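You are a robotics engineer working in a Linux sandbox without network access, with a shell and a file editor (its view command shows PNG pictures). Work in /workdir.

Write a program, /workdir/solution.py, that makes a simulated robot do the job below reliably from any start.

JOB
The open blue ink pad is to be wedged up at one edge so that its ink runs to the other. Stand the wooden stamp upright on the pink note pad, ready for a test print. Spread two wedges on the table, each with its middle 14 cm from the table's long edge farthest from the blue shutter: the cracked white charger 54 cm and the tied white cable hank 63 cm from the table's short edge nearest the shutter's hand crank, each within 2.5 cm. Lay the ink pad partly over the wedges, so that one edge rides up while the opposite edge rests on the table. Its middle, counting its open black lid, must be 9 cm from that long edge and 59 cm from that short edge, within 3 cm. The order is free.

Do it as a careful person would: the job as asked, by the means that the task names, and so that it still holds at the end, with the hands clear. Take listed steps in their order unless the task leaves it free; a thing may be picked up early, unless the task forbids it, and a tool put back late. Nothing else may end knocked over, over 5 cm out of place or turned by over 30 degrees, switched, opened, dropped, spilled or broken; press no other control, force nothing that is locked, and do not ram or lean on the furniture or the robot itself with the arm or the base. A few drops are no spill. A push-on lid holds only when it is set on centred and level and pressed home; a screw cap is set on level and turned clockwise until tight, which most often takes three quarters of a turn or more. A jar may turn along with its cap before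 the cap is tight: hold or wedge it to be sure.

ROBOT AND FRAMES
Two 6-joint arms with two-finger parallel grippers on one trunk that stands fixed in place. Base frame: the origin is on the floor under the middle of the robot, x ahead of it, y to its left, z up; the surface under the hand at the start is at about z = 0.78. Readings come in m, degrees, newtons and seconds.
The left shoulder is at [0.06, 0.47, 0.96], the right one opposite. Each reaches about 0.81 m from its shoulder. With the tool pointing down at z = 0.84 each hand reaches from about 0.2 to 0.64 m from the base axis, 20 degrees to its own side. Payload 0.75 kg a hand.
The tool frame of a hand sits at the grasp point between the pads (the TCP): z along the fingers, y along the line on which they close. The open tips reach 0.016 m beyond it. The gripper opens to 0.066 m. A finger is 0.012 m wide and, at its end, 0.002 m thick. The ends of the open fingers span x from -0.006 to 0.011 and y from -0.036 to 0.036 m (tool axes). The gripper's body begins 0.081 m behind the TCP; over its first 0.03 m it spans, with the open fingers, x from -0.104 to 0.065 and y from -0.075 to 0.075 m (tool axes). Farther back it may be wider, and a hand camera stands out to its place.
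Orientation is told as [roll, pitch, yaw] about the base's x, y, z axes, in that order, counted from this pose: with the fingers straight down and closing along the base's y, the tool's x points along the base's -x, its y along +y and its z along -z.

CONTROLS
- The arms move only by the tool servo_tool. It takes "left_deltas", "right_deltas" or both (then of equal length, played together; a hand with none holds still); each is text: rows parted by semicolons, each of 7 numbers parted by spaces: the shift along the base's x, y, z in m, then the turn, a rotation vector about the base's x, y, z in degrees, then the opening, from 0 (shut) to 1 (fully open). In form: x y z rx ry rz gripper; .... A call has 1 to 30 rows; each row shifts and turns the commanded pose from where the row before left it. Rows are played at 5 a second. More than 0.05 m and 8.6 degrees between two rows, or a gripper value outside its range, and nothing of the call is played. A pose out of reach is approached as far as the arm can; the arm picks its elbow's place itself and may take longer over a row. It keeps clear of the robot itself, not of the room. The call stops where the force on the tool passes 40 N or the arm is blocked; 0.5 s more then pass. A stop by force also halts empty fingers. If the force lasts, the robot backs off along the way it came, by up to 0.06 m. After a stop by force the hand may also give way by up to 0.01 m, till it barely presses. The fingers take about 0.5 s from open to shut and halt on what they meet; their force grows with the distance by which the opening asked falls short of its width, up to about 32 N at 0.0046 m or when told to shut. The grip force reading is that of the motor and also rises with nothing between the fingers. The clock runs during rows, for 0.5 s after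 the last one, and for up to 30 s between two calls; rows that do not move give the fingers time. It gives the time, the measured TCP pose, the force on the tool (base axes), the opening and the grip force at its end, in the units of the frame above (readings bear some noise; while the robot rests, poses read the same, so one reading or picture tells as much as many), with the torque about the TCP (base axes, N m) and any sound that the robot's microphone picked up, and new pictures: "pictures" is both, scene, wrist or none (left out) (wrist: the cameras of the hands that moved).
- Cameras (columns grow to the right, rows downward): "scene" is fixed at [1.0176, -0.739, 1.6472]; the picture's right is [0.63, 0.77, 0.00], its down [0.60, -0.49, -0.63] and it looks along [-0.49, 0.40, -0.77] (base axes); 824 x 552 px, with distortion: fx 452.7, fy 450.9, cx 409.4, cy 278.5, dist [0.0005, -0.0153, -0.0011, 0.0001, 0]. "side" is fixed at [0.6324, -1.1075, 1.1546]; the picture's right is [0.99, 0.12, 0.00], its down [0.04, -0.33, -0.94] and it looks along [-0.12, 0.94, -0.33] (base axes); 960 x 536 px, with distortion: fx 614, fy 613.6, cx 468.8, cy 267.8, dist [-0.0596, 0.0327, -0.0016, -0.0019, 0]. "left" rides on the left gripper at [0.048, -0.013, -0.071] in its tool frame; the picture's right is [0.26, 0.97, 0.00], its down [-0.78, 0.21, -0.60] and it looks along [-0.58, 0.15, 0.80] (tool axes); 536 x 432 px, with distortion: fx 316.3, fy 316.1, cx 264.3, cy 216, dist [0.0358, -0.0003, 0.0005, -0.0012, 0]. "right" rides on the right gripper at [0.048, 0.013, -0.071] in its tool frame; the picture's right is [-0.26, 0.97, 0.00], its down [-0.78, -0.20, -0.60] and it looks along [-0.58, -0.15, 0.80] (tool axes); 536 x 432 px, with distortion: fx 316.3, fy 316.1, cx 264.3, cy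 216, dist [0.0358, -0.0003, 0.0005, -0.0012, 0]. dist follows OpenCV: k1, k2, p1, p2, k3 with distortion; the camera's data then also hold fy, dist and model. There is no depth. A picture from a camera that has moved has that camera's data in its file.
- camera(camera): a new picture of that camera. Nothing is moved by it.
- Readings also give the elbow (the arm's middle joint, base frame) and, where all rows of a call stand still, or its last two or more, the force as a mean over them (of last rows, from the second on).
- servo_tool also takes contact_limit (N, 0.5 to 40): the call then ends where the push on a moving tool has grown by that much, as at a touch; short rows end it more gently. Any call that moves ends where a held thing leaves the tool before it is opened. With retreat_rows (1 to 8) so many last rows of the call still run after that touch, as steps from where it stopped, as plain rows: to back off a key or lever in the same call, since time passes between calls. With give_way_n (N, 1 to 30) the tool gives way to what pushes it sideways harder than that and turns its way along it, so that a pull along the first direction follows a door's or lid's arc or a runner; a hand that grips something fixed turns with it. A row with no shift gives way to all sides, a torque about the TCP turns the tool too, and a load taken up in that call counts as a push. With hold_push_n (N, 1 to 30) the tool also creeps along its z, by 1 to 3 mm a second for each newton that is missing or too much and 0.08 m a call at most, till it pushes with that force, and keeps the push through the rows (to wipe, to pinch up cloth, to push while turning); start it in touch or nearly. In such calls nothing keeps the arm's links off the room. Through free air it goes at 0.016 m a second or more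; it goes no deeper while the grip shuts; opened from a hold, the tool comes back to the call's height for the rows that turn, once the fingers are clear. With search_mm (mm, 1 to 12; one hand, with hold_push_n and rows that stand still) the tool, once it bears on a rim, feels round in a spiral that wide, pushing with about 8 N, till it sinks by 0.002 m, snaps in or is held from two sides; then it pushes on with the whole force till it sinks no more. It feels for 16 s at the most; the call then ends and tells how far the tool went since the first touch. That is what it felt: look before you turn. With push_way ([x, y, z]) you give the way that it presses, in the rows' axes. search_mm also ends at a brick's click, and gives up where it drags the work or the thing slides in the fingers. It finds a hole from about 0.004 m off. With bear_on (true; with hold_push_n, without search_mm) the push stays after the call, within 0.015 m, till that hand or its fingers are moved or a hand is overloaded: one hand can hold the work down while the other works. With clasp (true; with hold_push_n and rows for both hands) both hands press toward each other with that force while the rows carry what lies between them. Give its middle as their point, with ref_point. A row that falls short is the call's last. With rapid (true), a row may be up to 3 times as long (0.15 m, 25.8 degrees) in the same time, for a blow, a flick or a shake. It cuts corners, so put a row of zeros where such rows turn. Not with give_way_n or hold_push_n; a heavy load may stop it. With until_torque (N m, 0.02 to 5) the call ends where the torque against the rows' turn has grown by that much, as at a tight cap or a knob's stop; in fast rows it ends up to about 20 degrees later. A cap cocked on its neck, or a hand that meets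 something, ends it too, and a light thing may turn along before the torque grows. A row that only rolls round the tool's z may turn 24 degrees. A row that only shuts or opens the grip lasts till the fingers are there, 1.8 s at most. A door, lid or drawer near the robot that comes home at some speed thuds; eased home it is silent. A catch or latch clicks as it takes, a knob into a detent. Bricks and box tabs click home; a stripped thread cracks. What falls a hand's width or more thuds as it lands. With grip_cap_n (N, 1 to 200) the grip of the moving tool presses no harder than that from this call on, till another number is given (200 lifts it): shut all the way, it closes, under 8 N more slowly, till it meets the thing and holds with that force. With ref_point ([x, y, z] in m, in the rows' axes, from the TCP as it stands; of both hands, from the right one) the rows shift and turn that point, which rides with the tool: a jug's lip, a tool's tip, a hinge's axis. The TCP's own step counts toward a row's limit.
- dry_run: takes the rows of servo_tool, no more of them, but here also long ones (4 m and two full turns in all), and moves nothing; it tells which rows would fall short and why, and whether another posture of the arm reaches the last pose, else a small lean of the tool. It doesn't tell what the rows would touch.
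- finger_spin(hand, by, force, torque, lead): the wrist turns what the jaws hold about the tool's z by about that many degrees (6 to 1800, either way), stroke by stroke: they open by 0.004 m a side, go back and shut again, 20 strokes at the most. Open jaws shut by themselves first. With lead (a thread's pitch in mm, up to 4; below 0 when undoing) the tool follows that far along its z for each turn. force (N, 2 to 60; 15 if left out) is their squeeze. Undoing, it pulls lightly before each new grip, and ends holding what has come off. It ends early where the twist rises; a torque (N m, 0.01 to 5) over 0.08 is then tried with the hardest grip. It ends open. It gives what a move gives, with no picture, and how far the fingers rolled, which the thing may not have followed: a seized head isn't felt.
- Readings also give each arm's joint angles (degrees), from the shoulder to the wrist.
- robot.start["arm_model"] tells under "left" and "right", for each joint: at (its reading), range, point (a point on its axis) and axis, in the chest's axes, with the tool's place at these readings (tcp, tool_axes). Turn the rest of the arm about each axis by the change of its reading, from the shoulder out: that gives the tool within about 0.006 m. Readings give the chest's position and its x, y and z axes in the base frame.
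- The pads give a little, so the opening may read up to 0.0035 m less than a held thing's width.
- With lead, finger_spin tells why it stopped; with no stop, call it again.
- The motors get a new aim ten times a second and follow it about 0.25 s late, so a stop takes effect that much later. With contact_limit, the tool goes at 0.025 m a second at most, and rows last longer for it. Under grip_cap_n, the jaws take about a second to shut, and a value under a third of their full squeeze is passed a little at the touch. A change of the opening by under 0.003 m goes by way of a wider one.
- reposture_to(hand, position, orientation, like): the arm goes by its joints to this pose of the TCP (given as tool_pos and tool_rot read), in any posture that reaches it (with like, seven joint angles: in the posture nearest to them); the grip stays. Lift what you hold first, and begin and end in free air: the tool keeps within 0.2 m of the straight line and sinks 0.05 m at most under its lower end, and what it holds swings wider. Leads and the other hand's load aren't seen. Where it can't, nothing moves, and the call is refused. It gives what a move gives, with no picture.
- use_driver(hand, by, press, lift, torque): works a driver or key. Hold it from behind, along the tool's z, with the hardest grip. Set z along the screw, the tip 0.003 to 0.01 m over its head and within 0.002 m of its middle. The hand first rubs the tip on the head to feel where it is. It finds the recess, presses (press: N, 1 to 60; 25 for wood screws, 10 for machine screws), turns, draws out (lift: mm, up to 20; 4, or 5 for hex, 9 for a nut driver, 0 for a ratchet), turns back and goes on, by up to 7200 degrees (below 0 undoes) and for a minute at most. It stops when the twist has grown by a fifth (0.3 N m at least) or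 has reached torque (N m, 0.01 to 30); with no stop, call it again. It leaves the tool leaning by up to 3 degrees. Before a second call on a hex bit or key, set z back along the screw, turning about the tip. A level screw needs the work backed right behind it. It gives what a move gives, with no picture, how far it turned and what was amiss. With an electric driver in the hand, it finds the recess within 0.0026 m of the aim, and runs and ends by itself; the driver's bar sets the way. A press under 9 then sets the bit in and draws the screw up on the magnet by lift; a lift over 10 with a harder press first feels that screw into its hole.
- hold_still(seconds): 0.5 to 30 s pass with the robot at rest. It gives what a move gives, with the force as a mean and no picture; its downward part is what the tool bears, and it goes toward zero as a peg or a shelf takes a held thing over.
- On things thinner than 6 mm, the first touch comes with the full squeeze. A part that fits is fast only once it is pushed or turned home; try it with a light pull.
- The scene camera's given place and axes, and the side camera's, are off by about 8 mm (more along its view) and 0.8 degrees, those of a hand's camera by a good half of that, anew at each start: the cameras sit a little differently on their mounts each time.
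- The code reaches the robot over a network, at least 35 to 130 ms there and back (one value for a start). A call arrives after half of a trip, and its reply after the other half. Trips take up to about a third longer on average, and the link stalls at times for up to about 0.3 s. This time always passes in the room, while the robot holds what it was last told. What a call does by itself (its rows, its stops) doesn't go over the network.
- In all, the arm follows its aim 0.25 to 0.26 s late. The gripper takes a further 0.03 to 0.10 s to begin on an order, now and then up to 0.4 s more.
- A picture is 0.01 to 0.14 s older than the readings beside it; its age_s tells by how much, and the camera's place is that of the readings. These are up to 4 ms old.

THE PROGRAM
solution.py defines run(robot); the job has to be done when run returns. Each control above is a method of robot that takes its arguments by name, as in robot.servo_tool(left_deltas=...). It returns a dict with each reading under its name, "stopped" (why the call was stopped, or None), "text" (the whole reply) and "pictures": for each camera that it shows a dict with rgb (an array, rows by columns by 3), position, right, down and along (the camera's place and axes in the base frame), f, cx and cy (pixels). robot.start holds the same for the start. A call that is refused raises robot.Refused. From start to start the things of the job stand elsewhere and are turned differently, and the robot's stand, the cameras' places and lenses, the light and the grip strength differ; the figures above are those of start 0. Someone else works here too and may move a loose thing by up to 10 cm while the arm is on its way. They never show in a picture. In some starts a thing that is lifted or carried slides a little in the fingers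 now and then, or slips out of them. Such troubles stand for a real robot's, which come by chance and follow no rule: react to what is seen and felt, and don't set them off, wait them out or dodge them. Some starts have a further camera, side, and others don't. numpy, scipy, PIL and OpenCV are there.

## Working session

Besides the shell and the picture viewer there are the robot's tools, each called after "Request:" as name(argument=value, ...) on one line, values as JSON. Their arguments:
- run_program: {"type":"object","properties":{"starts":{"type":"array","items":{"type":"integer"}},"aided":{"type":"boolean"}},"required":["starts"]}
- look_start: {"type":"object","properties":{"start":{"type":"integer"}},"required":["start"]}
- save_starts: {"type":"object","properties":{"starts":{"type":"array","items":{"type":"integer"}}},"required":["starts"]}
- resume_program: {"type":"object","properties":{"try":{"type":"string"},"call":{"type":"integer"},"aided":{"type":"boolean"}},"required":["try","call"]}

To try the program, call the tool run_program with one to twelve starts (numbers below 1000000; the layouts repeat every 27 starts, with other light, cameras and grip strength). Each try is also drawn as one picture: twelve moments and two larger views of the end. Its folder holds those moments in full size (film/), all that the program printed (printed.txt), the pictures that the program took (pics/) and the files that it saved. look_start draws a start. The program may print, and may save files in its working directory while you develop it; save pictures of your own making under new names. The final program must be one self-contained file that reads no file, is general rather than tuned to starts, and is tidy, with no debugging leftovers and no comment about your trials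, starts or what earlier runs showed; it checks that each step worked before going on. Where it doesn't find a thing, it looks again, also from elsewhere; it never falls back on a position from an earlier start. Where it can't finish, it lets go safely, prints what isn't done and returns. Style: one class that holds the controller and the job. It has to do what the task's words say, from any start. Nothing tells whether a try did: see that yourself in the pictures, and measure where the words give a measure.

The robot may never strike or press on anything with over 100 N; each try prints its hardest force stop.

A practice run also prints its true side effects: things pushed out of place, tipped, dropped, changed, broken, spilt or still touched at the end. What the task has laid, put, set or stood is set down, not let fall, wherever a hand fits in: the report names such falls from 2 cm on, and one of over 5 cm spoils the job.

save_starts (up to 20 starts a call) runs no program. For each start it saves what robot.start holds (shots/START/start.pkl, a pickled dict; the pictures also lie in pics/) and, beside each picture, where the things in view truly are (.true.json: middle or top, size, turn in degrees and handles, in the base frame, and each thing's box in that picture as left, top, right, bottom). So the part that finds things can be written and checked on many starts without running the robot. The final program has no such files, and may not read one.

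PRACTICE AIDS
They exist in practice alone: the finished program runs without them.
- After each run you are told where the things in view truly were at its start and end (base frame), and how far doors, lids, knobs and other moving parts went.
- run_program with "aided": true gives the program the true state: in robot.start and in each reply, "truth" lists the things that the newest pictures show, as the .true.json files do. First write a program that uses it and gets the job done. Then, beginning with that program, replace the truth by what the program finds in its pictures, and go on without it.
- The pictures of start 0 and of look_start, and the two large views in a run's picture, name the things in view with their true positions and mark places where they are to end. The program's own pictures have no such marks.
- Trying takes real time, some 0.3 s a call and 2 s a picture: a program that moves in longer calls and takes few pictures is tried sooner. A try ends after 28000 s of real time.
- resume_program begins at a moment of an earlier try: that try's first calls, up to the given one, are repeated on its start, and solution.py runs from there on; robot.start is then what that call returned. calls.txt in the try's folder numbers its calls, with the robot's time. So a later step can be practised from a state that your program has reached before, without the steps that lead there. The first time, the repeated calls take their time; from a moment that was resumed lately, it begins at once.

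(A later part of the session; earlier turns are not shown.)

```bash
cd /workdir && sed -n 420,700p src/e_job.py
```

```text
            return grasps
        sides, rolls = [(0.0, 0.0, 0.003)], (0, 0.13, -0.13, 0.26, -0.26)
        if name == 'charger':
            sides.append((1.5, np.pi / 2, 0.013))
        if name == 'stamp':
            lying = [(0.0, np.pi / 2, 0.003), (1.0, np.pi / 2, 0.0125)]
            sides, rolls = lying if pose[3] > 1 else [(0.0, k * np.pi / 6, 0.003) for k in range(6)], (0,)
        point, tips = pose[:3] + axes @ model.grip, np.concatenate(fingers(model.opening)) - TIP
        for (cost, heading, floor), flip, pitch, roll, skew in product(sides, (0, np.pi), np.linspace(-0.8, 0.8, 15),
                                                                       rolls, model.skews):
            R = yawed(pose[5] + heading + flip + skew) @ turn((roll, 0, 0)) @ turn((0, pitch, 0)) @ TOOL_DOWN
            depth = min(0.022, (point[2] + (tips @ R[2]).min() - TABLE_Z - floor) / -R[2, 2])
            cost += (pitch / 0.8) ** 2 + (roll / 0.26) ** 2 + (0.5 + 2 * abs(skew) / max(model.skews) if skew else 0)
            if depth > 0 or (heading and depth > -0.006):
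                grasps.append((cost, point + depth * R[:, 2] - R @ TIP, R, skew))
        return grasps

    def stretch_cost(self, arm, p, R):
        shift, twist = self.error(arm, arm.postures[-1] if arm.postures else arm.q)
        stretch = np.linalg.norm(p - shift - HAND_LENGTH * R[..., 2] @ twist - arm.points[1], axis=-1)
        return np.where(stretch < REACH, 0.8 * ((stretch - 0.56).clip(0) / 0.035) ** 2, np.inf)

    def pose_cost(self, arm, name, p, R, obstacles):
        """The cost of a hand's pose for its lack of room and for its posture."""
        backs = (0.003 if name == 'pad' else 0.0, 0.025, 0.05)
        room = min(hand_gap(p - back * R[:, 2], R, MODELS[name].opening, obstacles) for back in backs)
        if room < 0.004:
            return np.inf
        q = self.posture(arm, p, R)
        at, axes = self.hand(arm, q)
        if np.linalg.norm(at - p) > 0.003 or np.linalg.norm(turn_between(axes, R)) > 0.02 or q[4] < 0.3 \
                or (q < arm.limits[:, 0] + 0.12).any() or (q > arm.limits[:, 1] - 0.12).any():
            return np.inf
        return (max(0, 0.02 - room) / 0.014) ** 2 + 0.5 * (q[5] / np.pi) ** 2 + 0.2 * q[3] ** 2 + 4 * max(0, 0.5 - q[4]) ** 2

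    def plan(self, name, goals, arms):
        """The cheapest way to take a thing to one of the goals, or None."""
        start, obstacles = self.poses[name], self.obstacles(name)
        beside = self.obstacles(name, *SUPPORTS[name])
        goals = [(cost, goal) for cost, goal in goals if gap(np.concatenate(bodies(name, goal)), beside) > 0.005]
        if not goals:
            return None
        costs, places, turns, skews = map(np.array, zip(*self.grasps(name)))
        held, ends = np.array([twisted(name, start, skew) for skew in skews]), np.array([goal for _, goal in goals])
        changes = axes_of(ends)[:, None] @ axes_of(held).transpose(0, 2, 1)
        ends, end_turns = (changes @ (places - held[:, :3])[..., None])[..., 0] + ends[:, None, :3], changes @ turns
        awkward = 0.5 * (np.arccos(-end_turns[..., 2, 2].clip(-1, 1)) / 0.8) ** 2
        if name == 'pad':
            awkward += 60 * (ends[..., 2].max() - ends[..., 2])
        best = None
        for arm in arms:
            totals = costs + self.stretch_cost(arm, places, turns) + self.stretch_cost(arm, ends, end_turns) + awkward
            totals += np.array([[cost] for cost, _ in goals])
            picks, tried = {}, 0
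            for i, j in zip(*np.unravel_index(np.argsort(totals, axis=None), totals.shape)):
                if totals[i, j] >= (best.cost if best else np.inf) or tried > 200:
                    break
                if j not in picks:
                    picks[j] = self.pose_cost(arm, name, places[j], turns[j], obstacles)
                cost = totals[i, j] + picks[j]
                if cost < (best.cost if best else np.inf):
                    cost, tried = cost + self.pose_cost(arm, name, ends[i, j], end_turns[i, j], obstacles), tried + 1
                if cost < (best.cost if best else np.inf):
                    best = SimpleNamespace(cost=cost, name=name, arm=arm, pick=(places[j], turns[j], skews[j]),
                                           goal=goals[i][1])
        return best

    def plan_drag(self, name):
        """The cheapest way to draw a wedge nearer with the shut fingertips on its top, or None."""
        pose, obstacles, tips = self.poses[name], self.obstacles(name), np.concatenate(fingers(0.0))
        points, (middle, half), options = np.concatenate(bodies(name, pose)), MODELS[name].top, [(np.inf, None)]
        for arm, veer in product(self.arms, (0, 0.4, -0.4, 0.8, -0.8)):
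            away = pose[:3] + self.centre - arm.points[1]
            heading, near_side = np.arctan2(away[1], away[0]), np.sign(-away @ axes_of(pose)) * half
            pull = yawed(heading + veer) @ (-DRAG, 0, 0)
            if min(gap(points + share * pull, obstacles) for share in (0.5, 1)) < min(0.01, gap(points, obstacles)):
                continue
            for share, swing, spin, lean in product((0, 0.5, 1), (0, 0.3, -0.3), (0, 0.8, -0.8, 1.6, -1.6),
                                                    np.linspace(0.5, 0.95, 7)):
                hold, way = pose[:3] + axes_of(pose) @ (middle + share * near_side), []
                for place, pitch in ((hold, lean), (hold + pull, lean - 0.2)):
                    R = yawed(heading + swing) @ turn((0, -pitch, 0)) @ yawed(spin) @ TOOL_DOWN
                    way.append((place - R @ tips[(tips @ R[2]).argmin()], R))
                cost = self.stretch_cost(arm, *way[0]) + 2 * lean ** 2 + veer ** 2 + share + abs(swing) + abs(spin)
                if cost < min(options, key=first)[0]:
                    cost += sum(self.pose_cost(arm, name, *stop, obstacles) for stop in way)
                    options.append((cost, SimpleNamespace(name=name, arm=arm, way=way, pull=pull)))
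        return min(options, key=first)[1]

    # ------------------------------------------------------------ moving a thing

    def drag(self, plan):
        """Press lightly on a wedge that is too far off to be grasped, draw it nearer and look at the result."""
        arm, name, ((p, R), (end, end_R)) = plan.arm, plan.name, plan.way
        planned = self.poses[name]
        if not self.look_at(arm, name) or self.shift(name, planned, self.poses[name]) > 0.004:
            raise RuntimeError(f'the {name} has moved')
        self.grip(arm, 0.0)
        self.travel(arm, p + 0.025 * UP, R)
        self.settle(arm, p + 0.025 * UP, R)
        self.move(arm, (p - 0.007 * UP, R), (end - 0.007 * UP, end_R), step=0.004)
        self.poses[name] = planned + np.r_[plan.pull, 0, 0, 0]
        self.move(arm, (end + 0.04 * UP, end_R), step=0.01)
        self.look_at(arm, name)

    def transfer(self, plan, goals):
        """Look at the goal and at the thing, take the thing there and look at the result."""
        arm, name = plan.arm, plan.name
        self.tries[name] += 1
        view = self.view_from_above(arm, plan.goal)
        for support in SUPPORTS[name] if goals == self.goals else ():
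            if not self.inspect(view, support, trust=0.02):
                raise RuntimeError(f'the {support} is not where it was')
        if not self.look_at(arm, name):
            raise RuntimeError(f'the {name} is not where it was')
        plan = self.plan(name, goals(name), [arm])
        if not plan:
            raise RuntimeError(f'the {arm.name} hand cannot move the {name} from where it is')
        self.pick(arm, name, *plan.pick)
        self.put(arm, name, self.carry(arm, name, plan.goal))
        self.look_at(arm, name)

    def pick(self, arm, name, p, R, skew):
        model, planned = MODELS[name], self.poses[name]
        self.travel(arm, p - 0.065 * R[:, 2] + 0.015 * R[:, 0], R)
        if not self.inspect(self.hand_view(arm), name, trust=min(0.1 * self.tries[name], 0.4)):
            raise RuntimeError(f'the {name} is not where it was')
        pose = self.poses[name]
        change = axes_of(pose) @ axes_of(planned).T
        if self.shift(name, planned, pose) > 0.012 or np.linalg.norm(turn_between(np.eye(3), change)) > 0.25:
            self.look_at(arm, name)
            raise RuntimeError(f'the {name} has moved')
        p, R = pose[:3] + change @ (p - planned[:3]), change @ R
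        self.grip(arm, model.opening)
        near = p - (0.02 if name == 'pad' else 0.035) * R[:, 2]
        self.move(arm, (near, R), step=0.012)
        self.settle(arm, near, R)
        if name == 'pad':
            self.touch_down(arm, p + 0.004 * R[:, 2], R)
        else:
            self.descend(arm, p, R, 0.004)
        self.grip(arm, 0.0)
        if not 0.4 * model.width < arm.opening < model.width + 0.012:
            raise RuntimeError(f'the fingers missed the {name}')
        (at, axes), pose = self.hand(arm), twisted(name, pose, skew)
        pose[:2] += axes[:2, 1] * (axes[:, 1] @ (at + axes @ TIP - p - R @ TIP))
        points = np.concatenate(bodies(name, pose))
        arm.load = SimpleNamespace(name=name, points=(points - at) @ axes, p=(pose[:3] - at) @ axes,
                                   R=axes.T @ axes_of(pose))
        self.move(arm, (at + 0.02 * UP, axes), step=0.006)
        self.check_hold(arm)

    def check_hold(self, arm):
        if arm.opening < 0.4 * MODELS[arm.load.name].width:
            raise RuntimeError(f'the {arm.load.name} has left the fingers')

    def holding(self, arm, pose, lift=0.0):
        """The hand's pose when its load is at a pose."""
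        R = axes_of(pose) @ arm.load.R.T
        return pose[:3] + lift * UP - R @ arm.load.p, R

    def carry(self, arm, name, goal):
        """Bring the load over its goal and return that; where the notes have moved, the goal moves with them."""
        for _ in range(4):
            level = np.r_[goal[:3], goal[3:5] * (name != 'pad'), goal[5]]
            self.travel(arm, *self.holding(arm, level, 0.035 if name == 'pad' else 0.018))
            view = self.hand_view(arm)
            self.check_hold(arm)
            if name != 'stamp' or not self.on_notes(goal):
                break
            notes, found = self.poses['notes'], self.inspect(view, 'notes', trust=0.1)
            if found and self.on_notes(goal, within=0.012):
                self.poses['notes'] = notes
                break
            obstacles = self.obstacles(name)
            options = [(cost + self.pose_cost(arm, name, *self.holding(arm, pose), obstacles), pose)
                       for cost, pose in (self.goals(name) if found else ())]
            goal = min(options + [(100, self.poses[name])], key=first)[1]
        return goal

    def put(self, arm, name, goal):
        self.move(arm, self.holding(arm, goal, 0.012), step=0.008)
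        self.settle(arm, *self.holding(arm, goal, 0.012))
        self.touch_down(arm, *self.holding(arm, goal, 0.0 if name == 'pad' else -0.003))
        self.poses[name] = goal.copy()
        self.pad_strayed &= name != 'pad'
        self.let_go(arm, 0.016 if name == 'pad' else MODELS[name].opening)

    def let_go(self, arm, opening):
        arm.load = None
        self.grip(arm, opening)
        p, R = self.hand(arm)
        self.move(arm, (p - 0.05 * R[:, 2], R), step=0.01)

    def recover(self, arm):
        """After a mishap: set down what is still held, get the fingers clear and look where the load has gone."""
        if arm.q[4] < 0:
            self.unwind(arm)
        (p, R), load = self.hand(arm), arm.load
        if load and arm.opening > 0.4 * MODELS[load.name].width:
            points, obstacles, drop = load.points @ R.T + p, self.obstacles(load.name), 0.0
            while gap(points - drop * UP, obstacles) > 0.001 and points[:, 2].min() - drop > TABLE_Z:
                drop += 0.001
            self.move(arm, (p - drop * UP, R), step=0.005)
        if arm.order < FULL_OPENING or p[2] < TABLE_Z + 0.1:
            self.let_go(arm, min(FULL_OPENING, arm.opening + 0.015))
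        if load:
            self.pad_strayed |= load.name == 'pad'
            self.seek(load.name, [np.r_[(p + R @ load.p)[:2], FLAT, 0]])

    # ------------------------------------------------------------ the job

    def undone(self):
        return [name for name in ('charger', 'hank', 'stamp', 'pad') if not self.is_done(name)]

    def step(self):
        """Move one thing on: to its goal or, where none can go there, to a rest stop. Tells whether one could move."""
        undone = self.undone()
        covered = 'pad' in self.poses and np.linalg.norm(self.poses['pad'][:2] - TARGETS['pad']) < 0.12
        wedged = 'charger' not in undone and 'hank' not in undone and not (covered and self.pad_strayed)
        ready = [name for name in undone if name in self.poses and (wedged or name != 'pad')
                 and (name != 'stamp' or 'notes' in self.poses)]
        plans = [plan for plan in (self.plan(name, self.goals(name), self.arms) for name in ready) if plan]
        plans = [plan for plan in plans if plan.name != 'pad'] or plans
        if plans:
            self.transfer(next((plan for plan in plans if plan.cost < 3.5), plans[0]), self.goals)
            return True
        for name in (['pad'] if covered and not wedged else []) + ready:
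            plan = self.plan(name, self.rest_stops(name), self.arms)
            if plan:
                self.transfer(plan, self.rest_stops)
                return True
            plan = self.plan_drag(name) if name in SPANS else None
            if plan:
                self.drag(plan)
                return True
        return False

    def advance(self):
        """Check everything and move one thing on; tells whether there is nothing more to do."""
        if not self.scene:
            self.clear_away()
            self.map_table()
        self.survey()
        return not self.undone() or not self.step()

    def persist(self, action, attempts):
        """Repeat an action, recovering from mishaps, until it tells that it has finished."""
        for _ in range(attempts):
            try:
                for arm in self.arms:
                    self.recover(arm)
                if action():
                    return
            except (RuntimeError, ValueError, self.robot.Refused) as mishap:
                print(f'Looking again, because {mishap}.')

    def run(self):
        self.persist(self.advance, 24)
        self.persist(self.clear_away, 3)
        print(f'Not done: {", ".join(self.undone())}.' if self.undone() else 'The job is done.')


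def run(robot):
    InkPadJob(robot).run()
```

```bash
cd /workdir && cat src/c_table.py src/d_things.py
```

```text
# ---------------------------------------------------------------- the table as a reference

GROUND = grid(0.006 - TABLE / 2, TABLE / 2 - 0.006, MAP_STEP, TABLE_Z)


def table_edge(view, axis, sign, reach):
    """Pixels along one edge of the table top, sought within reach of where the view expects it."""
    along = np.linspace(-0.48, 0.48, 160) * TABLE[1 - axis]
    across = np.arange(-reach - 0.04, reach + 0.015, 0.001)
    points = np.full((len(along), len(across), 3), TABLE_Z)
    points[..., axis] = sign * (TABLE[axis] / 2 + across)
    points[..., 1 - axis] = along[:, None]
    pixels = project(view, points)
    seen = inside(view, pixels)
    strip = cv2.blur(sample(tones(view), pixels), (1, 3))
    change = np.linalg.norm((strip - np.median(strip[:, :30], 1)[:, None]) / (0.45, 0.10, 0.16), axis=2)
    off_table = cv2.blur(np.clip(2 * change - 0.8, 0, 1), (11, 1))
    gain = (np.roll(off_table, -6, 1) - 1.5 * np.roll(off_table, 6, 1)).clip(0)
    gain *= np.roll(seen, -6, 1) & np.roll(seen, 12, 1) & (abs(across) <= reach)
    rows, best, line = np.arange(len(along)), 4.0, None
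    for slope in np.linspace(-0.8, 0.8, 51) * reach:
        columns = np.arange(len(across)) + np.round(slope * along / 0.001).astype(int)[:, None]
        columns = columns.clip(0, len(across) - 1)
        total = np.take_along_axis(gain, columns, 1).sum(0)
        if total.max() > best:
            best, line = total.max(), columns[:, total.argmax()]
    if line is None:
        return np.zeros((0, 2))
    near = (line[:, None] + np.arange(-5, 6)).clip(0, len(across) - 1)
    colour = np.exp(strip[..., :1]) * (strip * (0, 1, 1) + (1, 0, 0))
    steep = np.take_along_axis(np.linalg.norm(np.gradient(colour, axis=1), axis=2), near, 1)
    weight = (steep - 0.5 * steep.max(1, keepdims=True)).clip(1e-9)
    edge = (pixels[rows[:, None], near] * weight[..., None]).sum(1) / weight.sum(1)[:, None]
    return edge[gain[rows, line] > 0.4]


def find_table(view):
    """The view re-posed in the table's frame, and that frame's origin in the base frame; None without a table."""
    step = 0.004
    ground = grid((0.0, -0.95), (1.3, 0.95), step, TABLE_Z)
    pixels = project(view, ground)
    top, seen = sample(tones(view), pixels), inside(view, pixels)
    wood = np.median(top[seen & (abs(ground[..., 0] - 0.6) < 0.2) & (abs(ground[..., 1]) < 0.4)], 0)
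    like = np.exp(-0.5 * (((top - wood) / (0.7, 0.08, 0.14)) ** 2).sum(2))
    window = tuple(int(n) for n in TABLE[::-1] / step)
    cover = cv2.boxFilter(np.where(seen, like - 0.45, 0), -1, window, borderType=cv2.BORDER_CONSTANT)
    x = np.r_[np.zeros(4), ground[np.unravel_index(cover.argmax(), cover.shape)][:2]]

    def posed(x):
        return moved(view, turn(x[:3]) @ view.R, view.C - (x[4], x[5], x[3]))

    def misses(x):
        e = [on_plane(posed(x), edge, TABLE_Z)[:, axis] * sign - TABLE[axis] / 2 for axis, sign, edge in edges]
        e = np.concatenate(e) / 0.002
        return np.r_[0.3 * e / (1 + e * e) ** 0.25, x[:3] / 0.012, x[3] / 0.008]

    for reach in (0.07, 0.03, 0.012):
        edges = [(axis, sign, table_edge(posed(x), axis, sign, reach)) for axis in (0, 1) for sign in (-1, 1)]
        edges = [edge for edge in edges if len(edge[2]) > 5]
        if len(edges) < 3:
            return None
        x = least_squares(misses, x, x_scale=0.01).x
    return posed(x), np.r_[x[4:], 0]


def wood_tones(view, blur=0.6):
    """Tones counted from those of the bare table top in this view."""
    if 'wood' not in view.memo:
        pixels = project(view, GROUND[::2, ::2])
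        tone = sample(tones(view), pixels)[inside(view, pixels)]
        if len(tone) < 50:
            tone = tones(view).reshape(-1, 3)
        view.memo['wood'] = np.median(tone[tone[:, 2] > np.percentile(tone[:, 2], 90) - 0.15], 0)
    return tones(view, blur) - view.memo['wood']


def top_view(view, ground):
    """Log brightness of the table top as if seen from above, and a mask of where it is bare wood."""
    if 'bare' not in view.memo:
        tone = wood_tones(view, 1.0)
        bare = ((tone > (-0.9, -0.09, -0.15)) & (tone < (0.55, 0.2, 0.25))).all(2)
        view.memo['bare'] = cv2.erode(bare.astype(np.float32), np.ones((5, 5)))
        view.memo['levels'] = [tones(view, blur)[..., 0].copy() for blur in (0.3, 1.0, 2.0, 4.0)]
    pixels = project(view, ground).astype(np.float32)
    a, b = np.gradient(pixels, axis=(0, 1))
    level = np.log2(np.sqrt(abs(a[..., 0] * b[..., 1] - a[..., 1] * b[..., 0])).clip(1, 8))
    light = sum(sample(image, pixels) * (1 - abs(level - k)).clip(0) for k, image in enumerate(view.memo['levels']))
    steep = np.linalg.norm(ground - view.C, axis=2) < 3.2 * (view.C[2] - TABLE_Z)
    return light, ((sample(view.memo['bare'], pixels) > 0.99) & inside(view, pixels) & steep).astype(np.float32)


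def grain(light, mask, fine, coarse):
    """The wood's grain between two scales, freed of shading and contrast."""
    def smooth(image, sigma):
        return cv2.GaussianBlur(image * mask, (0, 0), sigma) / (cv2.GaussianBlur(mask, (0, 0), sigma) + 1e-4)

    band = smooth(light, fine) - smooth(light, coarse)
    return band / np.sqrt(smooth(band * band, 2 * coarse) + 0.008 ** 2)


def locate(view, table_map, pivot, doubt):
    """The view's true pose, from matching the grain that it shows with the table's map; None without a match.

    The given pose is doubted by doubt = (radians, metres), with turns taken about the pivot.
    """
    i, j = np.nonzero(top_view(view, GROUND[::4, ::4])[1])
    if len(i) < 60:
        return None
    window = np.s_[max(4 * i.min() - 30, 0):4 * i.max() + 30, max(4 * j.min() - 30, 0):4 * j.max() + 30]
    ground, map_light, map_mask = GROUND[window], table_map[0][window], table_map[1][window]
    prior = np.diag(np.repeat(doubt, 3) ** -2.0)

    def posed(x):
        return moved(view, turn(x[:3]) @ view.R, pivot + turn(x[:3]) @ (view.C - pivot) + x[3:])

    def flow(x, points, ways):
        """How far the points on the table shift in the given ways with each part of the pose."""
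        sight = points - posed(x).C
        normal = np.c_[ways, -(ways * sight[:, :2]).sum(1) / sight[:, 2]]
        return np.c_[np.cross(points - pivot - x[3:], normal), normal]

    def match_patches(x):
        light, mask = top_view(posed(x), ground)
        seen, known = grain(light, mask, 1.2, 6) * mask, np.pad(grain(map_light, map_mask, 1.2, 6) * map_mask, 32)
        stride, points, shifts = int(np.clip(np.sqrt(mask.sum() / 120), 6, 20)), [], []
        for i in range(0, seen.shape[0] - 32, stride):
            for j in range(0, seen.shape[1] - 40, stride):
                if mask[i:i + 32, j:j + 40].mean() > 0.5:
                    fit = cv2.matchTemplate(known[i:i + 96, j:j + 104], seen[i:i + 32, j:j + 40], cv2.TM_CCORR)
                    points.append(ground[i + 16, j + 20])
                    shifts.append(np.unravel_index(fit.argmax(), fit.shape))
        if len(points) < 4:
            return x
        spread = np.array([0.002, 0.004])
        shifts = (np.array(shifts) - 32) * MAP_STEP / spread
        slopes = np.stack([flow(x, np.array(points), np.tile(way, (len(points), 1))) for way in np.eye(2) / spread], 1)
        random, trials = np.random.default_rng(0), []
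        for _ in range(150):
            use = random.choice(len(points), 2, replace=False)
            for _ in range(3):
                J = slopes[use].reshape(-1, 6)
                step = np.linalg.solve(J.T @ J + prior, J.T @ shifts[use].ravel() - prior @ x)
                miss = np.linalg.norm(slopes @ step - shifts, axis=1)
                use = miss < 2.5
            trials.append((np.exp(-miss ** 2 / 4).sum() - 0.1 * (x + step) @ prior @ (x + step), x + step))
        return max(trials, key=first)[1]

    def align(x, fine, coarse):
        light, mask = top_view(posed(x), ground)
        mask *= map_mask
        use = cv2.erode(mask, np.ones((3, 3))) > 0
        use[::2] = False
        if use.sum() < 400:
            return x, 0.0
        seen, known = grain(light, mask, fine, coarse)[use], grain(map_light, mask, fine, coarse)
        layers, sight = [known, *np.gradient(known, MAP_STEP)], (ground[use] - posed(x).C) @ posed(x).R
        for _ in range(8):
            now = posed(x)
            along = sight @ now.R.T
            hits = now.C + along * ((TABLE_Z - now.C[2]) / along[:, 2])[:, None]
            cells = (hits[:, :2] - ground[0, 0, :2]).T / MAP_STEP
            found = np.stack([map_coordinates(layer, cells, order=1) for layer in layers], 1)
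            J, miss = flow(x, hits, found[:, 1:]), seen - found[:, 0]
            weight = 1 / (1 + (miss / 0.8) ** 2) / (10 * fine ** 2)
            x = x + 1.3 * np.linalg.solve(J.T @ (J * weight[:, None]) + prior, J.T @ (weight * miss) - prior @ x)
        return x, np.corrcoef(seen, found[:, 0])[0, 1]

    for spin in (None, 0.0, 0.07, -0.07):
        x = np.zeros(6) if spin is None else match_patches(np.r_[0, 0, spin, 0, 0, 0])
        for fine, coarse in ((2.5, 10), (1.2, 6), (1.2, 6)):
            x, likeness = align(x, fine, coarse)
        view.memo['likeness'] = likeness
        if likeness > (0.8 if spin is None else 0.7) and x @ prior @ x < 60:
            return posed(x)
    return None


def fit_outline(image, outline, upward, doubt, reaches):
    """The parameters x with which the pixels outline(x) lie on the image's edges, and the share of them that does.

    The image rises across each edge in the way given by upward.
    """
    x = np.zeros(len(doubt))
    for reach in reaches:
        probes = outline(x)[:, None] + np.arange(-reach, reach, 0.25)[:, None] * upward[:, None]
        rise = np.gradient(sample(image, probes), axis=1)
        weight = (rise - 0.6 * rise.max(1, keepdims=True)).clip(1e-9)[..., None]
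        edges = (probes * weight).sum(1) / weight.sum(1)

        def misses(x):
            e = ((outline(x) - edges) * upward).sum(1) / 0.5
            return np.r_[0.5 * e / (1 + e * e) ** 0.25, x / doubt]

        x = least_squares(misses, x, x_scale=doubt).x
    return x, (abs(misses(x)[:len(upward)]) < 0.6).mean()


def outline_normals(view, lines):
    way = np.gradient(project(view, lines), axis=1)
    return way[..., ::-1] * (1, -1) / np.linalg.norm(way, axis=2, keepdims=True)


def find_mount(view, opening):
    """A hand camera's true pose in the tool frame, from the outline of the open fingers; None if it is unclear."""
    corner_a, corner_b = np.array([0.0084, opening / 2 + 0.0004, 0.0169]), np.array([-0.0018, opening / 2, 0.0161])
    outline = [(corner_a + (0.0051, 0.0106, -0.025), corner_a), (corner_a, corner_b),
               (corner_b, corner_b + (-0.0137, 0.0036, -0.04))]
    share = np.linspace(0.08, 0.92, 24)[:, None]
    lines = np.array([(a + share * (b - a)) * (1, side, 1) for side in (-1, 1) for a, b in outline])
    outward = (outline_normals(view, lines) * np.repeat([1, -1], 3)[:, None, None]).reshape(-1, 2)
    points = lines.reshape(-1, 3)
    slope = np.dstack(np.gradient(tones(view, 2.0)[..., 0])[::-1]).clip(-0.08, 0.08)
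    steps = np.arange(-0.012, 0.0121, 0.001)
    shifts = np.stack(np.meshgrid(steps, steps, 1.4 * steps), -1).reshape(-1, 1, 3) @ view.R.T
    shift = shifts[(sample(slope, project(view, points - shifts)) * outward).sum((1, 2)).argmax(), 0]

    def posed(x):
        return moved(view, turn(x[:3]) @ view.R, view.C + shift + x[3:])

    x, share = fit_outline(np.exp(tones(view)[..., 0]), lambda x: project(posed(x), points), outward,
                           np.repeat([0.006, 0.004], 3), (5, 2.5))
    return posed(x) if share > 0.8 else None


# ---------------------------------------------------------------- the things and how they look

def face(length, width, z, x=0.0, y=0.0):
    """Points that fill a level rectangle."""
    a, b = np.meshgrid(np.linspace(-0.5, 0.5, 6), np.linspace(-0.5, 0.5, 6))
    return np.c_[x + length * a.ravel(), y + width * b.ravel(), np.full(a.size, z)]


def rim(length, width, z, x=0.0, y=0.0):
    """Points along the sides of a level rectangle."""
    share, end = np.linspace(-0.42, 0.42, 8), np.full(8, 0.5)
    return np.c_[x + length * np.r_[share, share, end, -end], y + width * np.r_[end, -end, share, share], np.full(32, z)]


def hoop(length, width, z, x=0.0):
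    """Points along a level ellipse."""
    angle = np.arange(16) * np.pi / 8
    return np.c_[x + length / 2 * np.cos(angle), width / 2 * np.sin(angle), np.full(16, z)]


def loops(z):
    return np.r_[hoop(0.038, 0.018, z, -0.022), hoop(0.038, 0.018, z, 0.022)]


# A thing's origin is the middle of its underside, and fingers close along its y. Its solids are (middle, size).
# A wedge's crest bears the pad, and its top is the (middle, half size) of where a fingertip may press on it.
# Its looks are (colour, weight, points); under a negative weight the points should not show the colour.
MODELS = {
    'stack': SimpleNamespace(
        solids=[((0, 0, 0.061), (0.145, 0.19, 0.122))],
        looks=[('lit carton', 2, np.r_[face(0.11, 0.15, 0.122), rim(0.128, 0.168, 0.122)]),
               ('carton', 1, rim(0.125, 0.165, 0.004)), ('lit carton', -1, rim(0.145, 0.185, 0.122))]),
    'box': SimpleNamespace(solids=[((0, 0, BOX_HEIGHT / 2), (0.085, 0.135, BOX_HEIGHT))]),
    'pad': SimpleNamespace(
        solids=[((0, 0, 0.008), (0.11, 0.144, 0.016))], grip=(0, 0, 0.008), width=0.002, opening=0.036,
        lid_walls=[(0, (0.054, 0.02, 0.004), np.pi / 2), (0, (-0.054, 0.02, 0.004), np.pi / 2), (1, (0, 0.071, 0.004), 0)],
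        looks=[('felt', 2, np.r_[face(0.09, 0.05, 0.014, y=-0.037), rim(0.1, 0.0625, 0.014, y=-0.037)]),
               ('felt', -1, rim(0.1065, 0.069, 0.015, y=-0.037)), ('grey', 1, rim(0.105, 0.065, 0.006, y=0.037))]),
    'sheet': SimpleNamespace(
        solids=[((0, 0, 0), (0.208, 0.146, 0.001))],
        looks=[('paper', 2, np.r_[face(0.17, 0.11, 0), rim(0.196, 0.134, 0)]), ('paper', -1, rim(0.208, 0.146, 0))]),
    'notes': SimpleNamespace(
        solids=[((0, 0, 0.004), (0.076, 0.076, 0.008))],
        looks=[('pink', 2, np.r_[face(0.06, 0.06, 0.01), rim(0.074, 0.074, 0.01), rim(0.074, 0.074, 0.002)]),
               ('pink', -1, rim(0.11, 0.11, 0.005))]),
    'stamp': SimpleNamespace(
        solids=[((0, 0, 0.01), (0.062, 0.032, 0.02)), ((0, 0, 0.049), (0.031, 0.031, 0.058))],
        grip=(0, 0, 0.062), width=0.031, opening=0.06, skews=(0,),
        looks=[('orange', 2, np.r_[hoop(0.013, 0.013, 0.034), hoop(0.024, 0.024, 0.05), hoop(0.029, 0.029, 0.062),
                                   hoop(0.02, 0.02, 0.072)]),
               ('orange', 1.5, np.r_[rim(0.059, 0.029, 0.018), rim(0.058, 0.028, 0.006)]),
               ('orange', -1, hoop(0.085, 0.085, 0.07))]),
    'charger': SimpleNamespace(
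        solids=[((-0.009, 0, 0.013), (0.052, 0.046, 0.026)), ((0.026, 0, 0.013), (0.018, 0.03, 0.006))],
        grip=(-0.009, 0, 0.013), width=0.046, opening=0.066, skews=(0, 0.22, -0.22, 0.44, -0.44),
        crest=rim(0.052, 0.046, 0.026, -0.009), top=((-0.009, 0, 0.026), (0.014, 0.011, 0)),
        looks=[('white', 2, np.r_[face(0.036, 0.03, 0.026, -0.009), rim(0.046, 0.04, 0.025, -0.009)]),
               ('grey', 1, rim(0.049, 0.043, 0.005, -0.009)), ('white', -1, rim(0.055, 0.049, 0.024, -0.009)),
               ('light', -1, rim(0.11, 0.1, 0.013, -0.009)),
               ('grey', 0.4, np.linspace((0.024, -0.0095, 0.013), (0.033, -0.0095, 0.013), 6))]),
    'hank': SimpleNamespace(
        solids=[((0, 0, 0.008), (0.088, 0.026, 0.016))],
        grip=(0, 0, 0.008), width=0.02, opening=0.06, skews=(0, 0.25, -0.25, 0.5, -0.5, 0.75, -0.75),
        crest=hoop(0.088, 0.026, 0.016), top=((0, 0, 0.016), (0.03, 0, 0)),
        looks=[('light', 2, np.r_[loops(0.013), loops(0.005)]), ('grey', 1, np.r_[loops(0.014), loops(0.003)]),
               ('light', -0.5, face(0.004, 0.012, 0.015)), ('light', -1, rim(0.115, 0.055, 0.008))]),
}


def colours(view):
    """Evidence, from -1 to 1, for each colour at each pixel; 0 where the view is hidden."""
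    if 'colours' not in view.memo:
        def ramp(value, none, full):
            return ((value - none) / (full - none)).clip(0, 1)

        light, red, yellow = np.moveaxis(wood_tones(view), 2, 0)
        grey = ramp(yellow, -0.05, -0.13) * ramp(abs(red + 0.05), 0.13, 0.07)
        carton = ramp(red, -0.11, -0.18) * ramp(yellow, -0.65, -0.55)
        found = {'grey': grey, 'white': grey * ramp(light, 0.4, 0.7), 'light': grey * ramp(light, 0.0, 0.35),
                 'carton': carton, 'lit carton': carton * ramp(light, 0.45, 0.7), 'felt': ramp(yellow, -0.4, -0.6),
                 'paper': ramp(light, 0.3, 0.55) * ramp(red, -0.18, -0.11),
                 'pink': ramp(red, 0.05, 0.16) * ramp(yellow, -0.06, -0.2),
                 'orange': ramp(red, 0.035, 0.11) * ramp(yellow, -0.18, -0.08), 'any': np.ones_like(light)}
        view.memo['colours'] = {name: 2 * share - 1 for name, share in found.items()}
    return view.memo['colours']


def blanked(view, bodies):
    """A copy of the view with no evidence where these convex bodies lie."""
    shown = np.ones(view.rgb.shape[:2], np.float32)
    for points in bodies:
        points = points[(points - view.C) @ view.R[:, 2] > 0.015]
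        if len(points) > 2:
            cv2.fillConvexPoly(shown, cv2.convexHull(np.round(project(view, points)).astype(np.int32)), 0.0)
    evidence = {name: image * shown for name, image in colours(view).items()}
    return SimpleNamespace(**{**vars(view), 'memo': {**view.memo, 'colours': evidence}})


def axes_of(pose):
    """Axes of a pose, which is (x, y, z, roll, pitch, yaw)."""
    return Rotation.from_euler('xyz', np.asarray(pose)[..., 3:]).as_matrix()


def landmark(name, pose):
    """The middle of what shows best of a thing."""
    return pose[:3] + axes_of(pose) @ MODELS[name].looks[0][2].mean(0)


def twisted(name, pose, angle):
    """A thing's pose after a turn about the upright through its grip."""
    point = pose[:3] + axes_of(pose) @ MODELS[name].grip
    return np.r_[point + yawed(angle) @ (pose[:3] - point), pose[3:5], pose[5] + angle]


def likeness(view, name, poses, every=1, hidden=0.0):
    """How well the view shows the thing at each pose, at most 1; hidden is what its unseen parts count for."""
    axes, total = axes_of(poses).transpose(0, 2, 1), 0
    for colour, weight, points in MODELS[name].looks:
        pixels = project(view, poses[:, None, :3] + points[::every] @ axes).astype(np.float32)
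        total += weight * cv2.remap(colours(view)[colour], pixels, None, cv2.INTER_LINEAR).mean(1)
        if hidden:
            total += abs(weight) * hidden * (1 - cv2.remap(colours(view)['any'], pixels, None, cv2.INTER_LINEAR).mean(1))
    return total / sum(abs(weight) for _, weight, _ in MODELS[name].looks)


def refine(view, name, pose, spread=(0.003, 0.003, 0, 0, 0, 0.04), rounds=9, hidden=0.0, pull=0.0):
    """The best likeness around a pose, and the pose that has it; straying by the spread costs pull."""
    random, scatter, start = np.random.default_rng(0), np.diag(np.square(spread)), pose
    for _ in range(rounds):
        poses = random.multivariate_normal(pose, scatter, 160)
        strayed = (((poses - start) / np.maximum(spread, 1e-3)) ** 2).sum(1)
        best = poses[np.argsort(likeness(view, name, poses, hidden=hidden) - pull * strayed)[-20:]]
        pose, scatter = best.mean(0), 0.3 * scatter + 0.7 * np.cov(best.T)
    return likeness(view, name, pose[None], hidden=hidden)[0], pose


def search(view, name, low, high, rest):
    """The best likeness of a thing between two corners, and the pose that has it; rest is (z, roll, pitch)."""
    colour, _, points = MODELS[name].looks[0]
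    places, middle = grid(low, high, 0.007, rest[0]), axes_of([0, 0, *rest, 0]) @ points.mean(0)
    pixels = project(view, places + middle[2] * UP)
    nearby = sample(cv2.dilate(colours(view)[colour], np.ones((7, 7))), pixels)
    places = places[(nearby > 0.3) & inside(view, pixels)]
    places = places[::len(places) // 1300 + 1]
    poses = np.concatenate([np.c_[places - yawed(yaw) @ (middle * (1, 1, 0)), np.tile((*rest[1:], yaw), (len(places), 1))]
                            for yaw in np.radians(np.arange(0, 360, 15))])
    if len(poses):
        poses = poses[np.argsort(-likeness(view, name, poses, every=3))]
    results = []
    while len(poses) and len(results) < 6:
        results.append(refine(view, name, poses[0], (0.004, 0.004, 0, 0, 0, 0.12)))
        apart = poses - poses[0]
        poses = poses[(np.linalg.norm(apart[:, :2], axis=1) > 0.03) | (np.cos(apart[:, 5]) < 0.75)]
    results = [(fit, pose) for fit, pose in results if (abs(pose[:2]) < TABLE / 2 - 0.02).all()]
    return max(results, key=first, default=(-1.0, None))


def read_print(view, pose):
    """The charger's pose, turned by quarter turns to suit its green print: the shorter line is nearer the prongs."""
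    face_up = grid((-0.018, -0.018), (0.018, 0.018), 0.0005, 0.013)
    pixels = project(view, pose[:3] + (face_up + MODELS['charger'].grip) @ axes_of(pose).T)
    red, shown = sample(tones(view)[..., 1], pixels), sample(colours(view)['any'], pixels) * inside(view, pixels)
    ink = (np.median(red) - red - 0.04).clip(0) * shown
    if ink.max() < 0.04 or shown.mean() < 0.9 or np.linalg.norm(pose[:3] - view.C) > 0.4:
        return pose
    spots = face_up[..., 0] + 1j * face_up[..., 1]
    spots -= np.average(spots, weights=ink)
    lengthwise, pointed = (np.average(spots ** power, weights=ink) for power in (2, 3))
    options = [(-(lengthwise * 1j ** (-2 * k)).real + 100 * (pointed * 1j ** (-3 * k)).real, k) for k in range(4)]
    quarters = max(options, key=first)[1]
    if not quarters:
        return pose
    fit, turned = refine(view, 'charger', twisted('charger', pose, quarters * np.pi / 2), hidden=UNSEEN)
    return turned if fit > likeness(view, 'charger', pose[None], hidden=UNSEEN)[0] - 0.18 else pose


def trace_felt(view, pose):
    """The pad's pose, bettered by the outline of its felt where a close view shows that clearly."""
    corners = (0, -0.037, 0.014) + np.array([(1, 1, 0), (-1, 1, 0), (-1, -1, 0), (1, -1, 0)]) * (0.0497, 0.031, 0)
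    lines = np.linspace(corners, np.roll(corners, -1, 0), 26, axis=1)[:, 2:-2]
    inward = outline_normals(view, lines @ axes_of(pose).T + pose[:3])
    pixels = project(view, lines @ axes_of(pose).T + pose[:3])
    shown = sample(cv2.erode(abs(colours(view)['felt']), np.ones((9, 9))), pixels + 8 * inward) > 0
    shown &= inside(view, pixels, 8) & (sample(colours(view)['felt'], pixels + 8 * inward) > 0)
    if (shown.sum(1) < 4).any():
        return pose
    x, share = fit_outline(cv2.GaussianBlur(view.rgb[..., 2] - view.rgb[..., 0], (0, 0), 0.7),
                           lambda x: project(view, lines[shown] @ axes_of(pose + x).T + (pose + x)[:3]),
                           inward[shown], np.repeat([0.02, 0.2], 3), (12, 5, 2.5))
    return pose + x if share > 0.7 else pose


def rest_pad(view, pose):
    """The pad's pose with its tilt, moved along the line of sight onto what it must rest on."""
    _, pose = refine(view, 'pad', pose, (0.004, 0.004, 0.008, 0.05, 0.08, 0.03), rounds=22, hidden=UNSEEN)
    pose = trace_felt(view, pose)
    pose[3:5] *= np.linalg.norm(pose[3:5]) > 0.07
    sight = landmark('pad', pose) - view.C
    lowest = bodies('pad', pose)[0][:, 2].min()
    level = TABLE_Z + BOX_HEIGHT * (lowest > TABLE_Z + BOX_HEIGHT / 2)
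    if lowest < TABLE_Z or abs(lowest - level) < 0.016:
        pose[:3] += sight * (level - lowest) / sight[2]
    return refine(view, 'pad', pose, (0.002, 0.002, 0, 0, 0, 0.02), hidden=UNSEEN)[1]


# ---------------------------------------------------------------- room for the hand

def block(middle, size, step=0.025):
    """Points that fill a box."""
    ticks = [m + s * np.linspace(-0.5, 0.5, int(s / step) + 2) for m, s in zip(middle, size)]
    return np.stack(np.meshgrid(*ticks), -1).reshape(-1, 3)


def bodies(name, pose):
    return [block(*solid) @ axes_of(pose).T + pose[:3] for solid in MODELS[name].solids]


def solids(name, pose):
    return [(pose[:3] + axes_of(pose) @ middle, axes_of(pose), np.array(size) / 2) for middle, size in MODELS[name].solids]


def fingers(opening):
    """Points of each finger in the tool frame."""
    points = np.array([(x, opening / 2 + y, 0.016 - 0.066 * s) for s in np.linspace(0, 1, 8)
                       for x in np.linspace(-0.003 - 0.024 * s, 0.009 + 0.02 * s, 3) for y in (0, 0.002 + 0.028 * s)])
    return [points, points * (1, -1, 1)]


PALM = np.concatenate([block((0, 0, -0.08), (0.06, 0.15, 0.04)), block((0.054, 0, -0.08), (0.03, 0.05, 0.026)),
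                       block((-0.078, 0, -0.118), (0.056, 0.048, 0.044)), block((0, 0, -0.17), (0.07, 0.07, 0.13), 0.035)])


def gap(points, obstacles):
    """Distance from the points to the nearest of the boxes."""
    return min((np.linalg.norm((abs((points - middle) @ axes) - half).clip(0), axis=1).min()
                for middle, axes, half in obstacles), default=1.0)


def hand_gap(p, R, opening, obstacles):
    """Room around a hand; its fingertips may come down to the table."""
    palm = PALM @ R.T + p
    return min(gap(np.r_[np.concatenate(fingers(opening)) @ R.T + p, palm], obstacles), palm[:, 2].min() - TABLE_Z - 0.005)
```

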